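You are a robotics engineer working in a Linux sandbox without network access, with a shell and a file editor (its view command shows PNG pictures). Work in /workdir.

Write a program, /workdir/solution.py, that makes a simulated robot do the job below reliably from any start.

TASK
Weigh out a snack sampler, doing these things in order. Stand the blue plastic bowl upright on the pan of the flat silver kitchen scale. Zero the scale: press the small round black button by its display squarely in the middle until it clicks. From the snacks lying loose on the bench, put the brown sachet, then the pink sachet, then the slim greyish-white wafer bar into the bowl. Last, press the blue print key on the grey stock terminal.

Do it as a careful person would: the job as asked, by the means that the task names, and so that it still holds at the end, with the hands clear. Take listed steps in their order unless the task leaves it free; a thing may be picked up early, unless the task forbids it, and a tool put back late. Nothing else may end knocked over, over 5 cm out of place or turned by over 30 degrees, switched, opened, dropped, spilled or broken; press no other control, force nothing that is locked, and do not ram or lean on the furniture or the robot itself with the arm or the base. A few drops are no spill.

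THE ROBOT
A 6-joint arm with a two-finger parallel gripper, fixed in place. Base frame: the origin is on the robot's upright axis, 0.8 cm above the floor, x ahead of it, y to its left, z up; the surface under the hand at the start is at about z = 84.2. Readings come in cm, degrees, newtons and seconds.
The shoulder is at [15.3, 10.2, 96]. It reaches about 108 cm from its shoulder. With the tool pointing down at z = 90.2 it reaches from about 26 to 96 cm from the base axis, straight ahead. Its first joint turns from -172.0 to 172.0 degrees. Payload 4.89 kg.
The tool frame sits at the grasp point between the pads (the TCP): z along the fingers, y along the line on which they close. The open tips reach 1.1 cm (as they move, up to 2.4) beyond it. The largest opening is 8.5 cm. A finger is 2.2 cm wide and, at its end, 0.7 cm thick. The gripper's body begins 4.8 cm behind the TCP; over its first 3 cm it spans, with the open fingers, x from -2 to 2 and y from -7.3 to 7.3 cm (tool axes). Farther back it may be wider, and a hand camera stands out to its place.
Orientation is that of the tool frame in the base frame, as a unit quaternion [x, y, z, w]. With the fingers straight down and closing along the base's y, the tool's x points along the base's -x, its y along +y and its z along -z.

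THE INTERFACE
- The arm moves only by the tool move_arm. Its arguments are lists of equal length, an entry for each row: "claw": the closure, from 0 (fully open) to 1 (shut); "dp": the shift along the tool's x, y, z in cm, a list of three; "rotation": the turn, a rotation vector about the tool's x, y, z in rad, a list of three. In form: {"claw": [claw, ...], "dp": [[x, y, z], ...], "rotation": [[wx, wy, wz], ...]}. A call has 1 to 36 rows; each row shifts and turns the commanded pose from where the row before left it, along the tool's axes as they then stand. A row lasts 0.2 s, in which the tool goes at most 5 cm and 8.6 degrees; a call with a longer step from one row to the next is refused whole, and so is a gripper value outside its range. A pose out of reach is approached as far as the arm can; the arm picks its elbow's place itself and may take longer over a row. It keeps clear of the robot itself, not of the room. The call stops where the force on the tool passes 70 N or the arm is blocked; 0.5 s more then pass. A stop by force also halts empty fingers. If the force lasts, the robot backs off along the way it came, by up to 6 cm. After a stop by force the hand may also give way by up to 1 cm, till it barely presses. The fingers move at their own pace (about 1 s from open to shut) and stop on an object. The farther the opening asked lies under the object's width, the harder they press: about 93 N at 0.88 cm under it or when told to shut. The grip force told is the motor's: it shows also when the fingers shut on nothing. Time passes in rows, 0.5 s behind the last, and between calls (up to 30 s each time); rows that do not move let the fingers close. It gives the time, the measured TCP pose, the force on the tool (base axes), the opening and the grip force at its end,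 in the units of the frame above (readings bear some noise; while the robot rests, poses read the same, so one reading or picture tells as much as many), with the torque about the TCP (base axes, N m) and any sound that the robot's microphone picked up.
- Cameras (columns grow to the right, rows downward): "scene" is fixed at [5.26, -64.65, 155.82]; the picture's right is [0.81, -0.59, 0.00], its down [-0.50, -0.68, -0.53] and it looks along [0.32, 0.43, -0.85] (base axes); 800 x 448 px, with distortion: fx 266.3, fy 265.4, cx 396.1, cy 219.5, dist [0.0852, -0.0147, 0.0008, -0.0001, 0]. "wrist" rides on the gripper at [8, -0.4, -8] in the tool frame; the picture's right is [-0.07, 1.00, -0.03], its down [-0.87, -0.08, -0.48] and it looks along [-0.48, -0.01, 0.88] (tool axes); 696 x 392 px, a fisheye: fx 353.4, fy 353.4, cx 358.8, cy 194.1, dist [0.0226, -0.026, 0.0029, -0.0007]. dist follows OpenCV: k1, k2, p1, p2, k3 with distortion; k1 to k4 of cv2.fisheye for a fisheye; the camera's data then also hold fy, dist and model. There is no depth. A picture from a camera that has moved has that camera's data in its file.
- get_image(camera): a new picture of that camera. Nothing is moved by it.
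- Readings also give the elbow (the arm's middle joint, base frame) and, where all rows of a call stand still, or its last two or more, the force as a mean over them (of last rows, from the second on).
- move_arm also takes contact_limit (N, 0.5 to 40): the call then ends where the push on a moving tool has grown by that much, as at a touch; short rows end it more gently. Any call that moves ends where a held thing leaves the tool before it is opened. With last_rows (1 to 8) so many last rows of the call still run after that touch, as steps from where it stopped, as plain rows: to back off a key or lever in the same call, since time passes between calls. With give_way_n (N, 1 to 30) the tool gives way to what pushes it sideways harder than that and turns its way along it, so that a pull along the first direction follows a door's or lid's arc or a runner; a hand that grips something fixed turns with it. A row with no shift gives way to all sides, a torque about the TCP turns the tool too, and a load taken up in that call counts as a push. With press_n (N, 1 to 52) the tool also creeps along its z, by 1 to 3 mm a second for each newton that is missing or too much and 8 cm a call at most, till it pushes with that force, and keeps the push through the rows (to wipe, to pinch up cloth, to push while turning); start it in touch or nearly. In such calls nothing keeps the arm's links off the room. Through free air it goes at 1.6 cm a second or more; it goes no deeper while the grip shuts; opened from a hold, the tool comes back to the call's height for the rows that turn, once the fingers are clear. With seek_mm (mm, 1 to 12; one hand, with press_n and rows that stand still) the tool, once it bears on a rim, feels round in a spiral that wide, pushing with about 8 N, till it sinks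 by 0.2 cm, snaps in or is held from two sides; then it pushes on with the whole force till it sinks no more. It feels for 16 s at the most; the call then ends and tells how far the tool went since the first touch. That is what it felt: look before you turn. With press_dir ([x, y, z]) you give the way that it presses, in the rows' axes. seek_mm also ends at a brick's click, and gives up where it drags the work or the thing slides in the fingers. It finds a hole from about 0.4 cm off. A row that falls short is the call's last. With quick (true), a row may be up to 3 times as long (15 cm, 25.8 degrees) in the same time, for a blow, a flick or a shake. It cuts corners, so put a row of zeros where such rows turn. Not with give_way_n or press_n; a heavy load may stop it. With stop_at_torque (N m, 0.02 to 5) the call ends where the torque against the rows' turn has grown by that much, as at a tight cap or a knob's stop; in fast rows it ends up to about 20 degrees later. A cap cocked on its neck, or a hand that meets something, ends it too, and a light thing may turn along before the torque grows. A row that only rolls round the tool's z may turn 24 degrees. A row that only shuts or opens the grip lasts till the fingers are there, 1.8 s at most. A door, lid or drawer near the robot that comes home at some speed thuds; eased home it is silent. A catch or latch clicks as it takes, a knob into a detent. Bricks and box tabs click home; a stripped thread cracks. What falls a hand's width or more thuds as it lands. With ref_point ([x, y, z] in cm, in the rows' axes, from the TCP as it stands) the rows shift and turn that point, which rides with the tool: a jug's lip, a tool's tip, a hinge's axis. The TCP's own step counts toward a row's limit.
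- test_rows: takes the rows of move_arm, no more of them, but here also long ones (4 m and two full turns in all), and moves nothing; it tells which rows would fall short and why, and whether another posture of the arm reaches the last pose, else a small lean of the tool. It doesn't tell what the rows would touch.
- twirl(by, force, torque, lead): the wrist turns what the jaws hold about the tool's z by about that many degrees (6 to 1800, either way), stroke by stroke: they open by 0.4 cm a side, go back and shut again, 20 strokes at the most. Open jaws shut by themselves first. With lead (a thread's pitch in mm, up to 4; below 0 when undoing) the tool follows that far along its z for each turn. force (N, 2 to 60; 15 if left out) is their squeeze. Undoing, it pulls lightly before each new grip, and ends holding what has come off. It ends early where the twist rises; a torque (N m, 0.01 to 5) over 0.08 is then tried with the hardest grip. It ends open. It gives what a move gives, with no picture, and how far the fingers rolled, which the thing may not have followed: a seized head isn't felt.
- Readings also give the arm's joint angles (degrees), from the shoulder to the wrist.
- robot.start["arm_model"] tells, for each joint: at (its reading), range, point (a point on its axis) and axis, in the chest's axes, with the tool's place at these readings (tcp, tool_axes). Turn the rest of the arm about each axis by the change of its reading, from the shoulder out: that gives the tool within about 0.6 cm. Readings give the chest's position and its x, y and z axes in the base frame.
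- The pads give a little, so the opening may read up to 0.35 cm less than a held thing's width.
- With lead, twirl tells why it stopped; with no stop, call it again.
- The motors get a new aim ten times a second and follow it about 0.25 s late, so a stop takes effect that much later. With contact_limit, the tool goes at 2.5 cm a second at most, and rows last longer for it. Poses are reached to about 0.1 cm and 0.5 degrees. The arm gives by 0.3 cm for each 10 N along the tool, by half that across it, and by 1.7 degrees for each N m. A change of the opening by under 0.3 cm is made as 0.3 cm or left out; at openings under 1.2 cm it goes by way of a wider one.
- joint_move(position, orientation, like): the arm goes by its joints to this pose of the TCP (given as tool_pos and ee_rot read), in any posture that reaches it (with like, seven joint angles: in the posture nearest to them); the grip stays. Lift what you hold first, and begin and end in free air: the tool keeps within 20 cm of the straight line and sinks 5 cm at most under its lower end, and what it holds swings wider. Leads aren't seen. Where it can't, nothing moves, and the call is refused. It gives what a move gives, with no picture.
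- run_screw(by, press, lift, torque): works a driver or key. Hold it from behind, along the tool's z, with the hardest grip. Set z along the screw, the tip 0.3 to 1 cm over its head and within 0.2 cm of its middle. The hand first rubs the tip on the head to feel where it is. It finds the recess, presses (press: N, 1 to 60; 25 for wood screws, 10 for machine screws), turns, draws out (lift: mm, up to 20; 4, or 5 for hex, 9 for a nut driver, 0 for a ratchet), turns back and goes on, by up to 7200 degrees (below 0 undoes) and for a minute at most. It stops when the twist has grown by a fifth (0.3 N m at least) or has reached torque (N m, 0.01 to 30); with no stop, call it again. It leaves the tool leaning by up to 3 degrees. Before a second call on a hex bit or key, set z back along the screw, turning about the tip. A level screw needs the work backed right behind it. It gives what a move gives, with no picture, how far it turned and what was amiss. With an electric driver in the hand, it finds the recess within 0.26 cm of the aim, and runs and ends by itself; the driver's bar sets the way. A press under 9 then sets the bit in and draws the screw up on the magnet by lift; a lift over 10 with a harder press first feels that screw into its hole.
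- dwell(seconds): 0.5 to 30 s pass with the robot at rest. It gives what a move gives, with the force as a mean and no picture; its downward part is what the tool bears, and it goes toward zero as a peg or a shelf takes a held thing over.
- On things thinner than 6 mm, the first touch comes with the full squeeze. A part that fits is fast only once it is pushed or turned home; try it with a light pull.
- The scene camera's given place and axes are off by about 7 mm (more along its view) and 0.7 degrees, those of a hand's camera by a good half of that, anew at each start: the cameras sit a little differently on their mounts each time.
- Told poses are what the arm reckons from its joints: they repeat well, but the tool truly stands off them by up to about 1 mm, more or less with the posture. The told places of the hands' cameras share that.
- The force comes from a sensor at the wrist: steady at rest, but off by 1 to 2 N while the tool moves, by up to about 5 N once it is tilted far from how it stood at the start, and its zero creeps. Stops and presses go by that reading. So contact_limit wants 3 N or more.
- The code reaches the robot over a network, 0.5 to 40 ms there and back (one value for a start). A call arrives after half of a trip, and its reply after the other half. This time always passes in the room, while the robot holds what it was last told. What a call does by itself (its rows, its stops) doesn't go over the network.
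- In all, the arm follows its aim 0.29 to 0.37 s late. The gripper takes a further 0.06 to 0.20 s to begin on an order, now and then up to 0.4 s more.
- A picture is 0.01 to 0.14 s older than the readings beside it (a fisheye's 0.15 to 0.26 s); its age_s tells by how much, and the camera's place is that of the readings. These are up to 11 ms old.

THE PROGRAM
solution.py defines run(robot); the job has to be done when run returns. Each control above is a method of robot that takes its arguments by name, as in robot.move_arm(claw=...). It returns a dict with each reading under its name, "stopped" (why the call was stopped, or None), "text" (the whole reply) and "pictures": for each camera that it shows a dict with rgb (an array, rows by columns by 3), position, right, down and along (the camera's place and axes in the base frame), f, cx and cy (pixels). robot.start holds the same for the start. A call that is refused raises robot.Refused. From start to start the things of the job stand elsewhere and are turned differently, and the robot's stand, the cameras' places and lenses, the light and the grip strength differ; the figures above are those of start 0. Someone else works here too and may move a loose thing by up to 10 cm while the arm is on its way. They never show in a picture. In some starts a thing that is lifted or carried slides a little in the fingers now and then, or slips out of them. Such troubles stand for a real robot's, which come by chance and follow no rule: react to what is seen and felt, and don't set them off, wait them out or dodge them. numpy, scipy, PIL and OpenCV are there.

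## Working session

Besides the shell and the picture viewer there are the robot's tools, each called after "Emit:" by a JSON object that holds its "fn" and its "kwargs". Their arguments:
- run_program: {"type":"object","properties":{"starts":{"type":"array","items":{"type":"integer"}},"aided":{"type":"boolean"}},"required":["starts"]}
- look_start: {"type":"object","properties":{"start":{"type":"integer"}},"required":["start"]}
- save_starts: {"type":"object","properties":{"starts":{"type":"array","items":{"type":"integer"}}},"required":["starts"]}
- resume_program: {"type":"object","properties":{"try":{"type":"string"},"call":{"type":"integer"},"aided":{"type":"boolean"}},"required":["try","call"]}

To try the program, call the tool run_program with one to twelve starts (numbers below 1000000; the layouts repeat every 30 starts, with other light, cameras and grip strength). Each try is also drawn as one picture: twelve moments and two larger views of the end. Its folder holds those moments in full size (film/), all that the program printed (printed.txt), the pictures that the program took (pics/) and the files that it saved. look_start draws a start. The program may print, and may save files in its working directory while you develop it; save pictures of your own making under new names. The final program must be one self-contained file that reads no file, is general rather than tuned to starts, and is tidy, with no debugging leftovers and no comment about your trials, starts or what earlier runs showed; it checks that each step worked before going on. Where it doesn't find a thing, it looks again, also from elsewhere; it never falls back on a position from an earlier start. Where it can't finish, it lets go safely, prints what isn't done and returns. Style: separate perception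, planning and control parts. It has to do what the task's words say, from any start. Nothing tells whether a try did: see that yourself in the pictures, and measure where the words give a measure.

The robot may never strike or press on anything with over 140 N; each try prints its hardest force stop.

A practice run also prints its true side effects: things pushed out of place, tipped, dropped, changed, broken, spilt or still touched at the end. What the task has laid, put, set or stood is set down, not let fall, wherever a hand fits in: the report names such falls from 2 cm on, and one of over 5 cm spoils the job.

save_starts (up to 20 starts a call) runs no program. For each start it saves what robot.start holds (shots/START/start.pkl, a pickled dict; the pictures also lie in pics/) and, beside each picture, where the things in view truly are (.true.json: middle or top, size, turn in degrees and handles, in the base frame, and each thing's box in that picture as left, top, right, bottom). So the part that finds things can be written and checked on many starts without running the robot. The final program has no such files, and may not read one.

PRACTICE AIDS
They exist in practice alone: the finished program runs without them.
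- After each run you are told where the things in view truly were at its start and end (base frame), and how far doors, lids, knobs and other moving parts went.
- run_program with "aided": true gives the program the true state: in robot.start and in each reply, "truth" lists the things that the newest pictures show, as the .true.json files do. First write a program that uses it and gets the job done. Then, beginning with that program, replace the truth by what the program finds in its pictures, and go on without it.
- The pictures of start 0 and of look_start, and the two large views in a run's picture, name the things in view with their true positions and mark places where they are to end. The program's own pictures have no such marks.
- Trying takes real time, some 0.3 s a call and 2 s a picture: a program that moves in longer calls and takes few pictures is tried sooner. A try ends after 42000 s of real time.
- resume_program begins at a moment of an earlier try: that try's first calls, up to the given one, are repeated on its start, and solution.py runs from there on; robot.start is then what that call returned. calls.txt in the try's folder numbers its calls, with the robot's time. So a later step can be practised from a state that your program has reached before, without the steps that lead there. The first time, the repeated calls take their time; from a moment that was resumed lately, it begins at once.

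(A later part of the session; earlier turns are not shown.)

```bash
cd /workdir && ls && ls src dev runs | head -100 && wc -l src/* && cat build.sh && cat src/a_head.py src/b_view.py
```

```text
build.sh
dev
pics
runs
shots
solution.py
src
start0
view
dev:
common.py
e1.py
e2.py
e3.py
e4.py
e5.py
e6.py
e7.py
ed.py
lib0.py
mont.py
show.py
spy.py
t_bar.py
t_bowl.py
t_cal.py
t_disp.py
t_held.py
t_match.py
t_match2.py
t_sweep.py

runs:
003_start39
004_start0
005_start4
006_start4
007_start60
007_start61
007_start62
007_start63
007_start65
007_start66
007_start67
007_start68
007_start69
007_start70
007_start71
007_start72
008_start3
009_start0
009_start4
009_start61
010_start0
010_start61
011_start101
011_start102
011_start119
011_start92
011_start95
011_start98
012_start101
013_start101
014_start101
014_start119
014_start98

src:
a_head.py
b_view.py
c_match.py
d_measure.py
e_checks.py
f_plan.py
g_control.py
h_job.py
   72 src/a_head.py
  113 src/b_view.py
  202 src/c_match.py
  114 src/d_measure.py
  104 src/e_checks.py
  167 src/f_plan.py
   89 src/g_control.py
  395 src/h_job.py
 1256 total
#!/bin/sh
# ./build.sh [extra files]: joins the parts into solution.py
cd /workdir && cat src/*.py "$@" > solution.py && python -c "import solution" && rm -rf __pycache__ && wc -l solution.py
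"""Weigh out a snack sampler: bowl on the scale, tare, three snacks into the bowl, print.

The file has four parts: perception (pictures to places), planning (places to tool
poses), control (tool poses to calls of the robot) and the job, which runs the steps
and checks each of them. Lengths are in cm, angles in degrees, forces in newtons.
"""
from collections import Counter
from contextlib import suppress
from dataclasses import dataclass, replace
from functools import partial
from itertools import product

import cv2
import numpy as np
from scipy.ndimage import gaussian_filter1d
from scipy.optimize import least_squares
from scipy.spatial.transform import Rotation

UP = np.array([0.0, 0.0, 1.0])
FULL_OPENING = 8.5


def wrap(angle, period=360.0):
    return (angle + period / 2) % period - period / 2


def heading(angle):
    """The level unit vector at this angle from the base's x."""
    return np.array([np.cos(np.radians(angle)), np.sin(np.radians(angle)), 0.0])


def bearing(vector):
    return float(np.degrees(np.arctan2(vector[1], vector[0])))


def level_distance(a, b=(0.0, 0.0)):
    return float(np.hypot(a[0] - b[0], a[1] - b[1]))


def at_height(point, z):
    return np.array([point[0], point[1], z], float)


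def turn_about(axis, angle):
    return Rotation.from_rotvec(np.radians(angle) * np.asarray(axis, float)).as_matrix()


def tip_reach(opening):
    """How far the fingertips stand beyond the TCP: they swing forward as they shut."""
    return float(np.sqrt(5.715 ** 2 - (opening / 2 - 0.49) ** 2) - 3.27)


@dataclass(frozen=True)
class Pose:
    """A pose of the tool: the TCP, and the tool's axes as columns."""
    point: np.ndarray
    axes: np.ndarray

    def moved(self, shift):
        return Pose(self.point + shift, self.axes)

    def backed(self, distance):
        """The pose drawn back along the fingers."""
        return self.moved(-distance * self.axes[:, 2])

    def to_base(self, local):
        return self.point + np.asarray(local, float) @ self.axes.T

    def to_tool(self, point):
        return (np.asarray(point, float) - self.point) @ self.axes


# ======================================================================================
# Perception
# ======================================================================================

class Mount:
    """How far a camera truly sits from where it is told to be, in its own axes."""

    def __init__(self, shift=(0.0, 0.0, 0.0), turn=(0.0, 0.0, 0.0)):
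        self.shift, self.turn = np.array(shift), np.array(turn)


class View:
    """A picture with its camera's geometry; from the wrist, also the tool's pose."""

    def __init__(self, picture, mount, tool=None, opening=FULL_OPENING):
        self.mount, self.tool = mount, tool
        self.told_origin = np.array(picture["position"], float)
        self.told_axes = np.array([picture[k] for k in ("right", "down", "along")], float)
        self.focal = np.array([picture["f"], picture.get("fy", picture["f"])])
        self.middle = np.array([picture["cx"], picture["cy"]])
        self.fisheye = picture.get("model") == "fisheye"
        self.dist = np.append(np.asarray(picture.get("dist", ()), float), np.zeros(5))[:5]
        self.free = self._free_pixels(picture["rgb"].shape[:2], opening)
        self.tone = self._tones(picture["rgb"])

    def frame(self, mount=None):
        """The camera's true place, and its axes as rows."""
        mount = mount or self.mount
        return (self.told_origin + mount.shift @ self.told_axes,
                Rotation.from_rotvec(mount.turn).as_matrix() @ self.told_axes)

    def pixels(self, points, mount=None):
        """Where points show; far outside the picture for those that the lens can't see."""
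        origin, axes = self.frame(mount)
        local = (np.asarray(points, float) - origin) @ axes.T
        depth = np.maximum(local[..., 2], 1e-3)
        x, y = local[..., 0] / depth, local[..., 1] / depth
        radius = np.maximum(np.hypot(x, y), 1e-9)
        if self.fisheye:
            angle = np.arctan(radius)
            gain = angle * np.polyval([*self.dist[3::-1], 1.0], angle ** 2) / radius
            u, v = x * gain, y * gain
        else:
            k1, k2, p1, p2, k3 = self.dist
            gain = np.polyval([k3, k2, k1, 1.0], np.minimum(radius, 1.8) ** 2)
            u = x * gain + 2 * p1 * x * y + p2 * (radius ** 2 + 2 * x * x)
            v = y * gain + 2 * p2 * x * y + p1 * (radius ** 2 + 2 * y * y)
        found = np.stack([u, v], -1) * self.focal + self.middle
        return np.where(radius[..., None] < 8.0, found, -1e4)

    def slide_to(self, point, z):
        """The point at height z on the line of sight through this one."""
        origin = self.frame()[0]
        return origin + (point - origin) * (z - origin[2]) / (point[2] - origin[2])

    def sample(self, points):
        """The tones at a two-dimensional array of points, and which of them are in sight."""
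        where = self.pixels(points).astype(np.float32)
        seen = cv2.remap(self.free, where, None, cv2.INTER_NEAREST) > 0
        tones = cv2.remap(self.tone, where, None, cv2.INTER_LINEAR,
                          borderMode=cv2.BORDER_REPLICATE)
        return tones * seen[..., None], seen

    def _free_pixels(self, shape, opening):
        """The pixels that neither the fingers nor the rim of the lens hide."""
        if self.tool is None:
            return np.ones(shape, np.uint8)
        free = np.zeros(shape, np.uint8)
        cv2.circle(free, tuple(int(v) for v in self.middle), int(0.95 * self.focal[0]), 1, -1)
        gap, tip = opening / 2, tip_reach(opening)
        for side in (-1, 1):
            pad = ((-1.5, 1.5), (gap - 0.4, gap + 1.7), (tip - 4.0, tip + 0.4))
            links = ((-2.3, 2.3), (gap - 2.0, gap + 4.2), (tip - 7.0, tip - 3.2))
            for xs, ys, zs in (pad, links):
                corners = [(x, side * y, z) for x in xs for y in ys for z in zs]
                outline = self.pixels(self.tool.to_base(corners)).astype(np.int32)
                cv2.fillConvexPoly(free, cv2.convexHull(outline), 0)
        return free

    def _tones(self, rgb):
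        """Log brightness, red over green and green over blue, against the bench's wood.

        Measured so, a thing's colour hardly depends on the light or on the camera."""
        red, green, blue = np.moveaxis(np.log(np.asarray(rgb, np.float32) + 10.0), -1, 0)
        tones = np.stack([(red + green + blue) / 3, red - green, green - blue], -1)
        warm = tones[(self.free > 0) & (tones[..., 0] > 3.9) & (tones[..., 1] > 0.05)
                     & (tones[..., 1] < 0.6) & (tones[..., 2] > 0.18)]
        if len(warm) < 1000:
            return tones - np.float32([np.median(tones[..., 0]), 0.27, 0.35])
        wood = np.median(warm, 0)
        for _ in range(3):
            apart = np.linalg.norm(warm[:, 1:] - wood[1:], axis=1)
            wood = np.median(warm[apart <= np.median(apart)], 0)
        return tones - wood


class Chart:
    """A view redrawn on a level plane, with columns along `angle` and rows across it."""

    def __init__(self, view, centre, half_size, cell, angle=0.0):
        self.centre, self.cell, self.angle = np.asarray(centre, float), cell, angle
        self.half = np.round(np.broadcast_to(half_size, 2) / cell).astype(int)
        self.along, self.across = np.meshgrid(*(np.arange(-n, n + 1) * cell for n in self.half))
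        self.tone, self.seen = view.sample(self.point(self.along, self.across))

    def point(self, along, across):
        return (self.centre + np.multiply.outer(along, heading(self.angle))
                + np.multiply.outer(across, heading(self.angle + 90)))

    def cell_point(self, column, row):
        return self.point((column - self.half[0]) * self.cell, (row - self.half[1]) * self.cell)
```

```bash
cd /workdir && cat src/c_match.py src/d_measure.py
```

```text
@dataclass(frozen=True)
class Patch:
    """A box or an ellipse of one tone on a thing's top, along and across the thing."""
    middle: tuple
    size: tuple
    tone: tuple
    rounded: bool = False

    def cover(self, along, across, blur, margin=0.0):
        """1 inside the patch and 0 outside, with an edge as wide as `blur`."""
        x, y = along - self.middle[0], across - self.middle[1]
        a, b = self.size[0] / 2 + margin, self.size[1] / 2 + margin
        if self.rounded:
            outside = (np.hypot(x / a, y / b) - 1) * min(a, b)
        else:
            outside = np.maximum(np.abs(x) - a, np.abs(y) - b)
        return np.clip(0.5 - outside / blur, 0, 1).astype(np.float32)


@dataclass(frozen=True)
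class Design:
    """How a thing looks from above: its body, then the patches printed on it."""
    name: str
    height: float               # of its outline, over what it lies on
    patches: tuple
    margin: float = 1.5         # how much of the ground round it belongs to its look
    shading: float = 0.5        # how much brightness counts beside colour
    hollow: float = 0.0         # within this radius it may hold anything
    on_wood: bool = True        # whether the ground has to be the bare bench

    @property
    def body(self):
        return self.patches[0]

    @property
    def half_size(self):
        """How far its look reaches from its reference point, along and across."""
        return np.abs(self.body.middle) + np.divide(self.body.size, 2) + self.margin

    def features(self, tones):
        """Tones with the extremes cut off, so that a gaudy neighbour can't outweigh it."""
        palette = np.float32([(0, 0, 0)] + [patch.tone for patch in self.patches])
        slack = np.float32([0.25, 0.06, 0.06])
        kept = np.clip(tones, palette.min(0) - slack, palette.max(0) + slack)
        return kept * np.float32([self.shading, 1, 1])

    def weight(self, along, across, blur=0.1):
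        """1 at the places that belong to its look, 0 elsewhere."""
        return (self.body.cover(along, across, blur, self.margin)
                * (np.hypot(along, across) >= self.hollow))

    def paint(self, along, across, blur):
        """The features to be expected at these places on the thing."""
        tones = np.zeros(along.shape + (3,), np.float32)
        for patch in self.patches:
            cover = patch.cover(along, across, blur)[..., None]
            tones += cover * (np.float32(patch.tone) - tones)
        return self.features(tones)


@dataclass(frozen=True)
class Sighting:
    """Where a design fits a view, and how well: 1 is a perfect likeness."""
    point: np.ndarray
    angle: float
    score: float
    zoom: float = 1.0

    def spot(self, along, across=0.0):
        return self.point + self.zoom * (along * heading(self.angle)
                                         + across * heading(self.angle + 90))


BISCUIT = (-0.07, 0.12, 0.23)
BROWN_SACHET = Design("brown sachet", 1.0, (
    Patch((0, 0), (12.3, 6.8), (-0.5, 0.09, -0.04)),
    Patch((-2.75, 0), (4.4, 5.0), (0.25, -0.27, -0.17)),
    Patch((2.4, 0), (4.8, 4.8), BISCUIT, True)), shading=0.8)
PINK_SACHET = Design("pink sachet", 1.0, (
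    Patch((0, 0), (12.3, 7.6), (0.17, 0.03, -0.26)),
    Patch((0, 3.0), (12.3, 1.6), (-0.03, 0.09, -0.34)),
    Patch((1.8, -0.8), (5.2, 5.2), (-0.45, 0.28, -0.45), True),
    Patch((1.9, -0.9), (4.2, 4.4), BISCUIT, True)))
WAFER_BAR = Design("wafer bar", 1.1, (
    Patch((0, 0), (14.8, 2.8), (0.22, -0.12, -0.28)),
    Patch((-2.2, 0.65), (6.8, 1.1), (-0.05, -0.02, -0.22)),
    Patch((2.9, -0.3), (3.2, 1.6), (0.12, -0.02, 0.02), True)))
PRINT_KEY = Design("print key", 4.65, (
    Patch((4.8, 0), (15.0, 4.8), (0.2, -0.18, -0.24)),
    Patch((0, 0), (3.6, 2.6), (-0.2, -0.45, -0.63)),
    Patch((4.8, 0), (3.6, 2.6), (-0.1, -0.65, 0.06)),
    Patch((9.6, 0), (3.6, 2.6), (-0.2, 0.6, -0.25))), margin=0.0)
BOWL = Design("blue bowl", 6.1, (
    Patch((0, 0), (14.8, 14.8), (-0.3, -1.0, -0.8), True),), shading=0.1, hollow=5.0, on_wood=False)
SCALE = Design("kitchen scale", 1.8, (
    Patch((0, 0), (22.0, 17.0), (0.25, -0.19, -0.27)),), shading=0.25)
TARE_BUTTON = Design("tare button", 1.97, (
    Patch((0, 0), (3.6, 3.6), (0.25, -0.19, -0.27), True),
    Patch((0, 0), (1.8, 1.8), (-0.7, -0.19, -0.27), True),
    Patch((0, 0), (0.8, 0.8), (-0.05, -0.19, -0.27), True)), margin=0.0, shading=0.4)
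DISPLAY = Patch((0, 0), (5.8, 2.4), (0.2, -0.26, -0.22))

BUTTON_RADIUS = 0.9
BUTTON_ON_SCALE = np.array([-8.6, -5.5])    # along and across, from the middle of the scale
DISPLAY_ON_SCALE = np.array([-8.6, -0.2])
PAN_ON_SCALE = np.array([1.8, 0.0])
LIKELY, SURE = 0.3, 0.45            # scores worth a closer look, and scores to act on


def pattern_scores(chart, design, border, angles):
    """For each inner cell of the chart, the design's best agreement and its angle."""
    layers = cv2.split(design.features(chart.tone))
    energy, seen = sum(layer ** 2 for layer in layers), chart.seen.astype(np.float32)
    x, y = np.meshgrid(*[np.arange(-border, border + 1) * chart.cell] * 2)
    scores = []
    for angle in angles:
        cos, sin = heading(angle)[:2]
        places = (x * cos + y * sin, y * cos - x * sin, 1.5 * chart.cell)
        model, weight = design.paint(*places), design.weight(*places)
        weight /= weight.sum()
        spread, shared = cv2.matchTemplate(energy, weight, cv2.TM_CCORR), 0.0
        for layer, expected in zip(layers, cv2.split(model)):
            expected = expected - (expected * weight).sum()
            shared += cv2.matchTemplate(layer, expected * weight, cv2.TM_CCORR)
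            spread += (expected ** 2 * weight).sum()
            spread -= cv2.matchTemplate(layer, weight, cv2.TM_CCORR) ** 2
        scores.append(2 * shared / spread * cv2.matchTemplate(seen, weight, cv2.TM_CCORR) ** 2)
    return np.max(scores, 0), np.asarray(angles, float)[np.argmax(scores, 0)]


def colour_agreement(chart, design):
    """From 0 to 1: whether each patch, and the bench round them, has its own colour."""
    left = chart.seen & (design.weight(chart.along, chart.across) > 0.5)
    regions = []
    for patch in reversed(design.patches):
        regions.append((left & (patch.cover(chart.along, chart.across, 0.1) > 0.5), patch.tone))
        left = left & ~regions[-1][0]
    if design.margin and design.on_wood:
        regions.append((left, (0.0, 0.0, 0.0)))
    if min(region.sum() for region, _ in regions) < 5:
        return 0.0
    expected = np.array([tone for _, tone in regions])
    error = np.array([np.median(chart.tone[region], 0) for region, _ in regions]) - expected
    error -= error.mean(0) * (0.7, 0.5, 0.5)
    leeway = 0.13 + 0.3 * np.linalg.norm(expected[:, 1:], axis=1, keepdims=True)
    error = np.hstack([error[:, :1] * design.shading / 0.3, error[:, 1:] / leeway])
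    return float(np.exp(-0.5 * (error ** 2).sum(1).mean()))


def edge_agreement(chart, design):
    """From 0 to 1: the share of the design's edges that show in the chart."""
    def slopes(features):
        return np.concatenate(np.gradient(cv2.GaussianBlur(features, (0, 0), 1.5), axis=(0, 1)), -1)

    expected = slopes(design.paint(chart.along, chart.across, chart.cell))
    strength = (expected ** 2).sum(-1)
    edges = (strength > 0.05 * strength.max()) & chart.seen
    shown = (slopes(design.features(chart.tone)) * expected).sum(-1)[edges] / strength[edges]
    return float(np.clip(shown / 0.4, 0, 1).mean()) if edges.any() else 0.0


def scan(view, design, centre, radius, cell=0.5, angles=range(0, 360, 10)):
    """The places within `radius` of `centre` that are most like the design, best first."""
    border = int(np.ceil(np.hypot(*design.half_size) / cell)) + 1
    chart = Chart(view, centre, radius + border * cell, cell)
    scores, turns = pattern_scores(chart, design, border, [0] if design.body.rounded else angles)
    places = chart.point(chart.along, chart.across)[border:-border, border:-border]
    scores[np.linalg.norm(places - centre, axis=-1) > radius] = -1.0
    found = []
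    while not found or (len(found) < 6 and scores.max() > 0.2):
        best = np.unravel_index(np.argmax(scores), scores.shape)
        aligned = Chart(view, places[best], design.half_size, 0.25, turns[best])
        likeness = (np.sqrt(max(scores[best], 0.0)) * colour_agreement(aligned, design)
                    * edge_agreement(aligned, design))
        found.append(Sighting(places[best], float(turns[best]), float(likeness)))
        scores[np.linalg.norm(places - places[best], axis=-1) < 5.0] = -1.0
    return sorted(found, key=lambda sighting: -sighting.score)


def refine(view, design, rough, cell=0.12, stretch=0.04):
    """The sighting with its place, its angle and, within `stretch`, its size fitted closely."""
    chart = Chart(view, rough.point, design.half_size, cell, rough.angle)
    used = (cv2.erode(chart.seen.astype(np.uint8), np.ones((5, 5))) > 0) \
        & (design.weight(chart.along, chart.across) > 0.5)
    if used.sum() < 100:
        return rough
    image = design.features(cv2.GaussianBlur(chart.tone, (0, 0), 1.0))[used]
    along, across = chart.along[used], chart.across[used]
    limits = np.array([1.5, 1.5, 0.25, stretch])

    def misfit(values):
        shift_along, shift_across, turn, growth = values - 1
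        x, y = along - shift_along, across - shift_across
        cos, sin = np.cos(turn) / (1 + growth), np.sin(turn) / (1 + growth)
        error = image - design.paint(x * cos + y * sin, y * cos - x * sin, 4 * cell)
        return (error - error.mean(0)).ravel()

    fit = least_squares(misfit, np.ones(4), bounds=(1 - limits, 1 + limits), diff_step=2e-3,
                        loss="soft_l1", f_scale=0.15, x_scale=(1, 1, 0.15, 0.15), max_nfev=25).x - 1
    return Sighting(chart.point(*fit[:2]), rough.angle + np.degrees(fit[2]), rough.score, 1 + fit[3])


@dataclass(frozen=True)
class Ring:
    """A circle in space: the bowl's rim, or the button's outline."""
    centre: np.ndarray
    radius: float
    normal: np.ndarray

    @property
    def tilt(self):
        return float(np.degrees(np.arccos(min(self.normal[2], 1.0))))

    def outward(self, angle):
        """The unit vector in the ring's plane toward this compass angle."""
        direction = heading(angle) - self.normal * (heading(angle) @ self.normal)
        return direction / np.linalg.norm(direction)


def blueness(tones):
    return np.clip((-tones[..., 1] - tones[..., 2] - 0.6) / 0.7, 0, 1)


def darkness(tones):
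    return -np.exp(tones[..., 0])


def ring_edge(view, ring, span, quality):
    """The points within `span` of the ring where `quality` falls off outward."""
    radii = ring.radius + np.linspace(-span, span, 81)
    spokes = np.array([ring.outward(angle) for angle in range(0, 360, 4)])
    tones, seen = view.sample(ring.centre + spokes[:, None] * radii[:, None])
    values = gaussian_filter1d(quality(tones), 2.5, axis=1)
    fall = (values[:, :-8] - values[:, 8:]) * (seen[:, :-8] & seen[:, 8:])
    best = np.argmax(fall, 1)
    good = (fall.max(1) > 0.08) & seen[np.arange(len(best)), np.minimum(best + 12, 80)]
    return (ring.centre + spokes * radii[best + 4, None])[good]


def fit_ring(views, ring, spans, quality):
    """The ring fitted to its edge in the views, and the share of its round that fits.

    One view gives its place in its own plane; more views give its height and tilt too."""
    share, unknowns = 0.0, 3 if len(views) == 1 else 6
    for span in spans:
        edges = [(view.frame()[0], ring_edge(view, ring, span, quality)) for view in views]
        if min(len(points) for _, points in edges) < 20:
            return ring, 0.0

        def changed(values, start=ring):
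            x, y, growth, z, tilt_x, tilt_y = np.append(values, np.zeros(3))[:6]
            normal = start.normal + (tilt_x, tilt_y, 0.0)
            return Ring(start.centre + (x, y, z), start.radius + growth,
                        normal / np.linalg.norm(normal))

        def misfit(values, edges=edges):
            trial, errors = changed(values), []
            for origin, points in edges:
                rays = points - origin
                rays *= ((trial.centre - origin) @ trial.normal / (rays @ trial.normal))[:, None]
                errors.append(np.linalg.norm(origin + rays - trial.centre, axis=1) - trial.radius)
            return np.concatenate(errors)

        tolerance = 0.06 + 0.025 * ring.radius
        fit = least_squares(misfit, np.zeros(unknowns), loss="soft_l1", f_scale=tolerance / 3)
        ring, share = changed(fit.x), np.sum(np.abs(fit.fun) < tolerance) / (90 * len(views))
    return ring, float(share)


def find_button(view, near, radius):
    """The middle of the tare button within `radius` of a point at its height, or None."""
    for rough in scan(view, TARE_BUTTON, near, radius, cell=0.15):
        if rough.score > LIKELY:
            start = Ring(rough.point, BUTTON_RADIUS, UP)
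            ring, share = fit_ring([view], start, (0.45, 0.35), darkness)
            if share > 0.65 and abs(ring.radius / start.radius - 1) < 0.25:
                return ring.centre
    return None


def calibrate(sightings):
    """The wrist camera's mount from one point sighted in views from several sides.

    Returns the mount, the point, and by how many pixels the worst sighting misses."""
    pixels = [view.pixels(point) for view, point in sightings]

    def misfit(values):
        mount = Mount(values[3:6], values[6:])
        errors = [view.pixels(values[:3], mount) - pixel
                  for (view, _), pixel in zip(sightings, pixels)]
        return np.concatenate(errors + [mount.shift / 0.6, mount.turn / 0.015])

    fit = least_squares(misfit, np.append(sightings[0][1], np.zeros(6)), x_scale="jac")
    return Mount(fit.x[3:6], fit.x[6:]), fit.x[:3], float(np.abs(fit.fun[:-6]).max())


def surface_height(first, second, centre, heights):
    """The height at which the wood and the low things on it line up in two views."""
    def agreement(z):
        details, shared = [], True
        for view in (first, second):
            point = first.slide_to(centre, z)
            span = first.frame()[0][2] - z
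            chart = Chart(view, point, 0.8 * span, span / 130)
            fine = chart.tone - cv2.GaussianBlur(chart.tone, (0, 0), 4)
            details.append(np.tanh(cv2.GaussianBlur(fine, (0, 0), 0.8) / 0.03))
            wood = (np.linalg.norm(chart.tone[..., 1:], axis=-1) < 0.12).astype(np.uint8)
            shared &= cv2.erode(chart.seen.astype(np.uint8), np.ones((15, 15))) > 0
            shared &= cv2.dilate(wood, np.ones((5, 5))) > 0
        a, b = (detail[shared] for detail in details)
        return 2 * (a * b).sum() / ((a * a).sum() + (b * b).sum() + 300.0)

    scores = [agreement(z) for z in heights]
    return float(heights[int(np.argmax(scores))]), float(max(scores))
```

```bash
cd /workdir && cat src/e_checks.py src/f_plan.py
```

```text
@dataclass(frozen=True)
class Scale:
    """The scale's place: its button, and the compass angle from its display to its pan."""
    button: np.ndarray
    angle: float

    def spot(self, place):
        return Sighting(self.button, self.angle, 1.0).spot(*(place - BUTTON_ON_SCALE))

    @property
    def pan(self):
        return self.spot(PAN_ON_SCALE) - UP * (TARE_BUTTON.height - SCALE.height)

    def display_chart(self, view, cell):
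        return Chart(view, self.spot(DISPLAY_ON_SCALE), np.divide(DISPLAY.size, 2) + 0.7,
                     cell, self.angle + 90)


def find_scale(view, near, radius):
    """The scale, from its button near a point and the greenish display beside it, or None."""
    button = find_button(view, near, radius)
    if button is None:
        return None

    def contrast(angle):
        chart = Scale(button, angle).display_chart(view, 0.15)
        green = chart.tone[..., 2] - chart.tone[..., 1]
        inside = DISPLAY.cover(chart.along, chart.across, 0.1) > 0.5
        sides = [green[~inside & (chart.across * side > 0)].mean() for side in (-1, 1)]
        return (green[inside].mean() - np.mean(sides) - 0.25 * np.ptp(sides)) * chart.seen.mean()

    scores = gaussian_filter1d([contrast(angle) for angle in range(360)], 2.0, mode="wrap")
    return Scale(button, wrap(float(np.argmax(scores)))) if scores.max() > 0.04 else None


def reading_width(view, scale):
    """How wide the text in the scale's display is, or None if it can't be made out."""
    chart = scale.display_chart(view, 0.06)
    inside = DISPLAY.cover(chart.along, chart.across, 0.06, -0.2) > 0.5
    brightness = cv2.GaussianBlur(chart.tone[..., 0], (0, 0), 1.0)
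    ink = cv2.morphologyEx(brightness, cv2.MORPH_BLACKHAT, np.ones((15, 15))) * inside
    if ink.max() < 0.2 or not chart.seen[inside].all():
        return None
    return float(np.ptp(chart.along[0, (ink > 0.4 * ink.max()).sum(0) >= 3]))


def bare_wood(view, points):
    """Which of a two-dimensional array of points show bare bench, and which are in sight."""
    tones, seen = view.sample(points)
    return seen & (np.linalg.norm(tones[..., 1:], axis=-1) < 0.14) & (tones[..., 0] > -0.7), seen


def clutter(view, points):
    """The share of the points at which something lies on the bench."""
    wood, seen = bare_wood(view, points)
    return float(np.mean(seen & ~wood))


def grip_window(view, design, cell, play=(0.0, 0.0)):
    """A grid of points on the half of a gripped snack that the wrist camera sees."""
    length, width = design.body.size
    x, y = np.meshgrid(np.arange(1.5 - play[0], length / 2 - 0.6 + play[0], cell),
                       np.arange(-0.38 * width - play[1], 0.38 * width + play[1], cell))
    return view.tool.to_base(np.stack([x, y, np.full_like(x, 1.3)], -1))


def slide_in_grip(gripped, now, design):
    """How far a snack has slid along the tool's x since it was gripped, and how like itself
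    it still looks there: 1 is a perfect likeness."""
    cell, play = 0.12, (2.4, 0.6)

    def blurred(view, *play):
        tones, seen = view.sample(grip_window(view, design, cell, *play))
        return (cv2.GaussianBlur(tones * np.float32([0.35, 1, 1]), (0, 0), 1.5),
                cv2.erode(seen.astype(np.uint8), np.ones((5, 5))) > 0)

    (model, model_seen), (image, image_seen) = blurred(gripped), blurred(now, play)
    height, length = model_seen.shape
    best = (0.0, 0.0)
    for row, column in np.ndindex(*(np.subtract(image_seen.shape, model_seen.shape) + 1)):
        part = np.s_[row:row + height, column:column + length]
        seen = model_seen & image_seen[part]
        if seen.mean() > 0.5:
            a, b = model[seen], image[part][seen]
            tint = a.mean(0) - b.mean(0)
            a, b = a - a.mean(0), b - b.mean(0)
            likeness = 2 * np.mean(a * b) / (np.mean(a * a + b * b) + 0.3 * np.mean(tint ** 2) + 1e-4)
            best = max(best, (float(likeness), column * cell - play[0]))
    return best[::-1]


def bowl_contents(view, rim):
    """A chart of what lies in the bowl."""
    return Chart(view, rim.centre - 1.5 * UP, 0.43 * BOWL.body.size[0], 0.15)


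def changed_area(before, after):
    """The area in cm2 over which two charts of the bowl's contents differ."""
    change = cv2.GaussianBlur((after.tone - before.tone) * np.float32([0.5, 1, 1]), (0, 0), 2.0)
    inside = (np.hypot(after.along, after.across) < after.along.max()) & before.seen & after.seen
    changed = ((np.linalg.norm(change, axis=-1) > 0.2) & inside).astype(np.uint8)
    return float(cv2.morphologyEx(changed, cv2.MORPH_OPEN, np.ones((9, 9))).sum() * after.cell ** 2)


# ======================================================================================
# Planning
# ======================================================================================

STRAIGHT_DOWN = np.diag([-1.0, 1.0, -1.0])
WRIST_MIDDLE = -20.0        # the yaw, from straight outward, with the last joint at mid-range
EASY_REACH = 88.0           # beyond this the arm has to draw in as it rises
BOWL_WALL_LEAN = 18.5


@dataclass(frozen=True)
class Snack:
    """A snack and how it is handled."""
    design: Design
    squeeze: float          # the opening that holds it, as a share of its width
    tip_height: float       # of the fingertips over the pan when it rests in the bowl
    turn: float             # how it is laid in the bowl, from the scale's long axis

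    @property
    def width(self):
        return self.design.body.size[1]

    @property
    def wide_opening(self):
        return min(self.width + 2.0, FULL_OPENING)


SNACKS = (Snack(BROWN_SACHET, 0.77, 1.3, 45.0),
          Snack(PINK_SACHET, 0.76, 2.5, 45.0),
          Snack(WAFER_BAR, 0.58, 3.9, -45.0))


def attitude(yaw, lean=0.0, toward=0.0):
    """Fingers down with the camera looking along `yaw`, then leant toward a compass angle."""
    return turn_about(heading(toward - 90), lean) @ turn_about(UP, yaw) @ STRAIGHT_DOWN


def lean_of(direction):
    """The shortest turn that takes the upright to this direction."""
    axis = np.cross(UP, direction)
    return Rotation.from_rotvec(axis / np.sinc(np.arcsin(np.linalg.norm(axis)) / np.pi))


def coordinates(pose):
    """A pose as its point, its lean, and its yaw counted within the last joint's range."""
    lean = lean_of(-pose.axes[:, 2])
    middle = bearing(pose.point) + WRIST_MIDDLE
    yaw = middle + wrap(bearing(lean.inv().apply(-pose.axes[:, 0])) - middle)
    return np.concatenate([pose.point, np.degrees(lean.as_rotvec()), [yaw]])


def poses_between(start, goal, step, turn):
    """Poses from after the start up to the goal, at most `step` and `turn` apart."""
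    first = coordinates(start)
    change = coordinates(goal) - first
    count = 1 + int(max(np.linalg.norm(change[:3]) / step,
                        (np.linalg.norm(change[3:6]) + abs(change[6])) / turn))
    return [Pose(c[:3], Rotation.from_rotvec(np.radians(c[3:6])).as_matrix() @ attitude(c[6]))
            for c in first + np.outer(np.arange(1, count + 1) / count, change)]


def raised(pose, z):
    """The pose lifted to height z at least, and drawn in where the arm is stretched."""
    rise = max(z - pose.point[2], 0.0)
    inward = np.clip(level_distance(pose.point) - EASY_REACH, 0.0, 0.4 * rise)
    return pose.moved(rise * UP - inward * heading(bearing(pose.point)))


def route(start, goal, floor):
    """Waypoints to the goal that cross the bench no lower than `floor`."""
    return [raised(pose, floor) for pose in (start, goal) if pose.point[2] < floor - 0.3] + [goal]


def overview_poses(spot):
    """Poses from which the wrist camera sees the bench round a spot, best first."""
    outward = bearing(spot)
    least = np.clip(1.5 * (level_distance(spot) - 78.0), 0.0, 25.0)
    poses = [Pose(spot, attitude(outward, least + more, outward)) for more in (0, 10, 20)]
    return [Pose(pose.to_base((3.5, 0.0, -27.0)), pose.axes) for pose in poses]


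def display_pose(button, yaw):
    """A slanting look at the button and the display, which keeps the glare off them."""
    return Pose(button, attitude(yaw, 20.0, yaw)).backed(12.0)


def calibration_poses(button):
    """Looks at the button from many sides and distances."""
    outward = bearing(button)
    return [Pose(button, attitude(outward + yaw, lean, outward + toward)).backed(distance)
            for yaw, lean, toward, distance in ((45, 20, -45, 12), (90, 0, 0, 10), (0, 15, 180, 10),
                                                (-90, 0, 0, 10), (-45, 20, 45, 12), (0, 0, 0, 20))]


def rim_grasp(rim, yaw, side):
    """The pose with the bowl's wall between the fingers, on the left (90) or right (-90)."""
    point = rim.centre + (rim.radius - 0.3) * rim.outward(yaw + side) - 0.2 * rim.normal
    axes = attitude(yaw, BOWL_WALL_LEAN, yaw + side + 180)
    return Pose(point, lean_of(rim.normal).as_matrix() @ axes)


def strip(start, end, width):
    """A grid of points on the level strip between two points."""
    across = heading(bearing(end - start) + 90)
    return np.linspace(start, end, 30)[:, None] + np.outer(np.linspace(-0.5, 0.5, 15) * width, across)


def bowl_sides(view, rim, yaw, bench):
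    """The two sides on which the bowl can be taken, the freer one first."""
    def crowding(side):
        centre, outward = at_height(rim.centre, bench), heading(yaw + side)
        return clutter(view, strip(centre + (rim.radius + 2) * outward,
                                   centre + (rim.radius + 5) * outward, 5.0))

    return sorted((90, -90), key=crowding)


def way_is_clear(view, rim, scale, bench):
    """Whether only bare bench lies between the bowl and the scale."""
    start, end = at_height(rim.centre, bench), at_height(scale.pan, bench)
    points = strip(start, end, 1.6 * rim.radius)
    local = (points - scale.spot(np.zeros(2))) @ turn_about(UP, scale.angle)
    between = ((SCALE.body.cover(local[..., 0], local[..., 1], 0.1, 2.5) < 0.5)
               & (np.linalg.norm(points - view.slide_to(rim.centre, bench), axis=-1) > rim.radius + 3))
    return np.mean(between & ~bare_wood(view, points)[0]) < 0.02


def hand_meets_bowl(pose, opening, rim):
    """Whether the finger links or the camera would come against the bowl."""
    span = opening / 2 + 3.5
    parts = pose.to_base([(0, -span, -5.0), (0, span, -5.0), (8.0, 0, -6.0)])
    return any(level_distance(part, rim.centre) < rim.radius + room
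               for part, room in zip(parts, (1.0, 1.0, 3.5)))


def snack_grasps(view, snack, sighting, bench, rim):
    """Poses with the open fingertips on the bench at both sides of the snack, best first."""
    outward, gap = bearing(sighting.point), snack.wide_opening / 2
    options = []
    for yaw, offset, lean in product((sighting.angle, sighting.angle + 180),
                                     (0.0, -1.0, 1.0, -2.0, 2.0), (0.0, 8.0, 15.0)):
        twist = abs(wrap(yaw - outward - WRIST_MIDDLE / 2))
        spot, along = at_height(sighting.spot(offset), bench), 1.4 * heading(yaw)
        axes = attitude(yaw, lean, outward + wrap(yaw - outward, 180))
        pose = Pose(spot, axes).backed(tip_reach(2 * gap) + 1.1 * np.tan(np.radians(lean)))
        tips = [spot + (gap + 0.7) * heading(yaw + side) for side in (90, -90)]
        crowding = sum(clutter(view, strip(tip - along, tip + along, 0.8)) for tip in tips)
        cost = (twist / 60 + 0.6 * abs(offset) + 0.3 * lean + 4 * crowding
                + 10 * hand_meets_bowl(pose, 2 * gap, rim))
        if twist < 150:
            options.append((cost, pose))
    return [pose for _, pose in sorted(options, key=lambda option: option[0])]


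def laying_pose(snack, opening, offset, scale, rim):
    """The pose that rests a snack, held `offset` along the tool's x, in the bowl's middle."""
    height = scale.pan[2] + snack.tip_height + tip_reach(opening)
    axes = attitude(bearing(rim.centre) + snack.turn)
    return Pose(at_height(rim.centre, height) - offset * axes[:, 0], axes)


def pressing_poses(spot, yaw):
    """Poses with the shut fingertips on a key, the upright one first."""
    return [Pose(spot, attitude(yaw, lean, bearing(spot))).backed(tip_reach(0.0))
            for lean in (0.0, 8.0, 16.0)]
```

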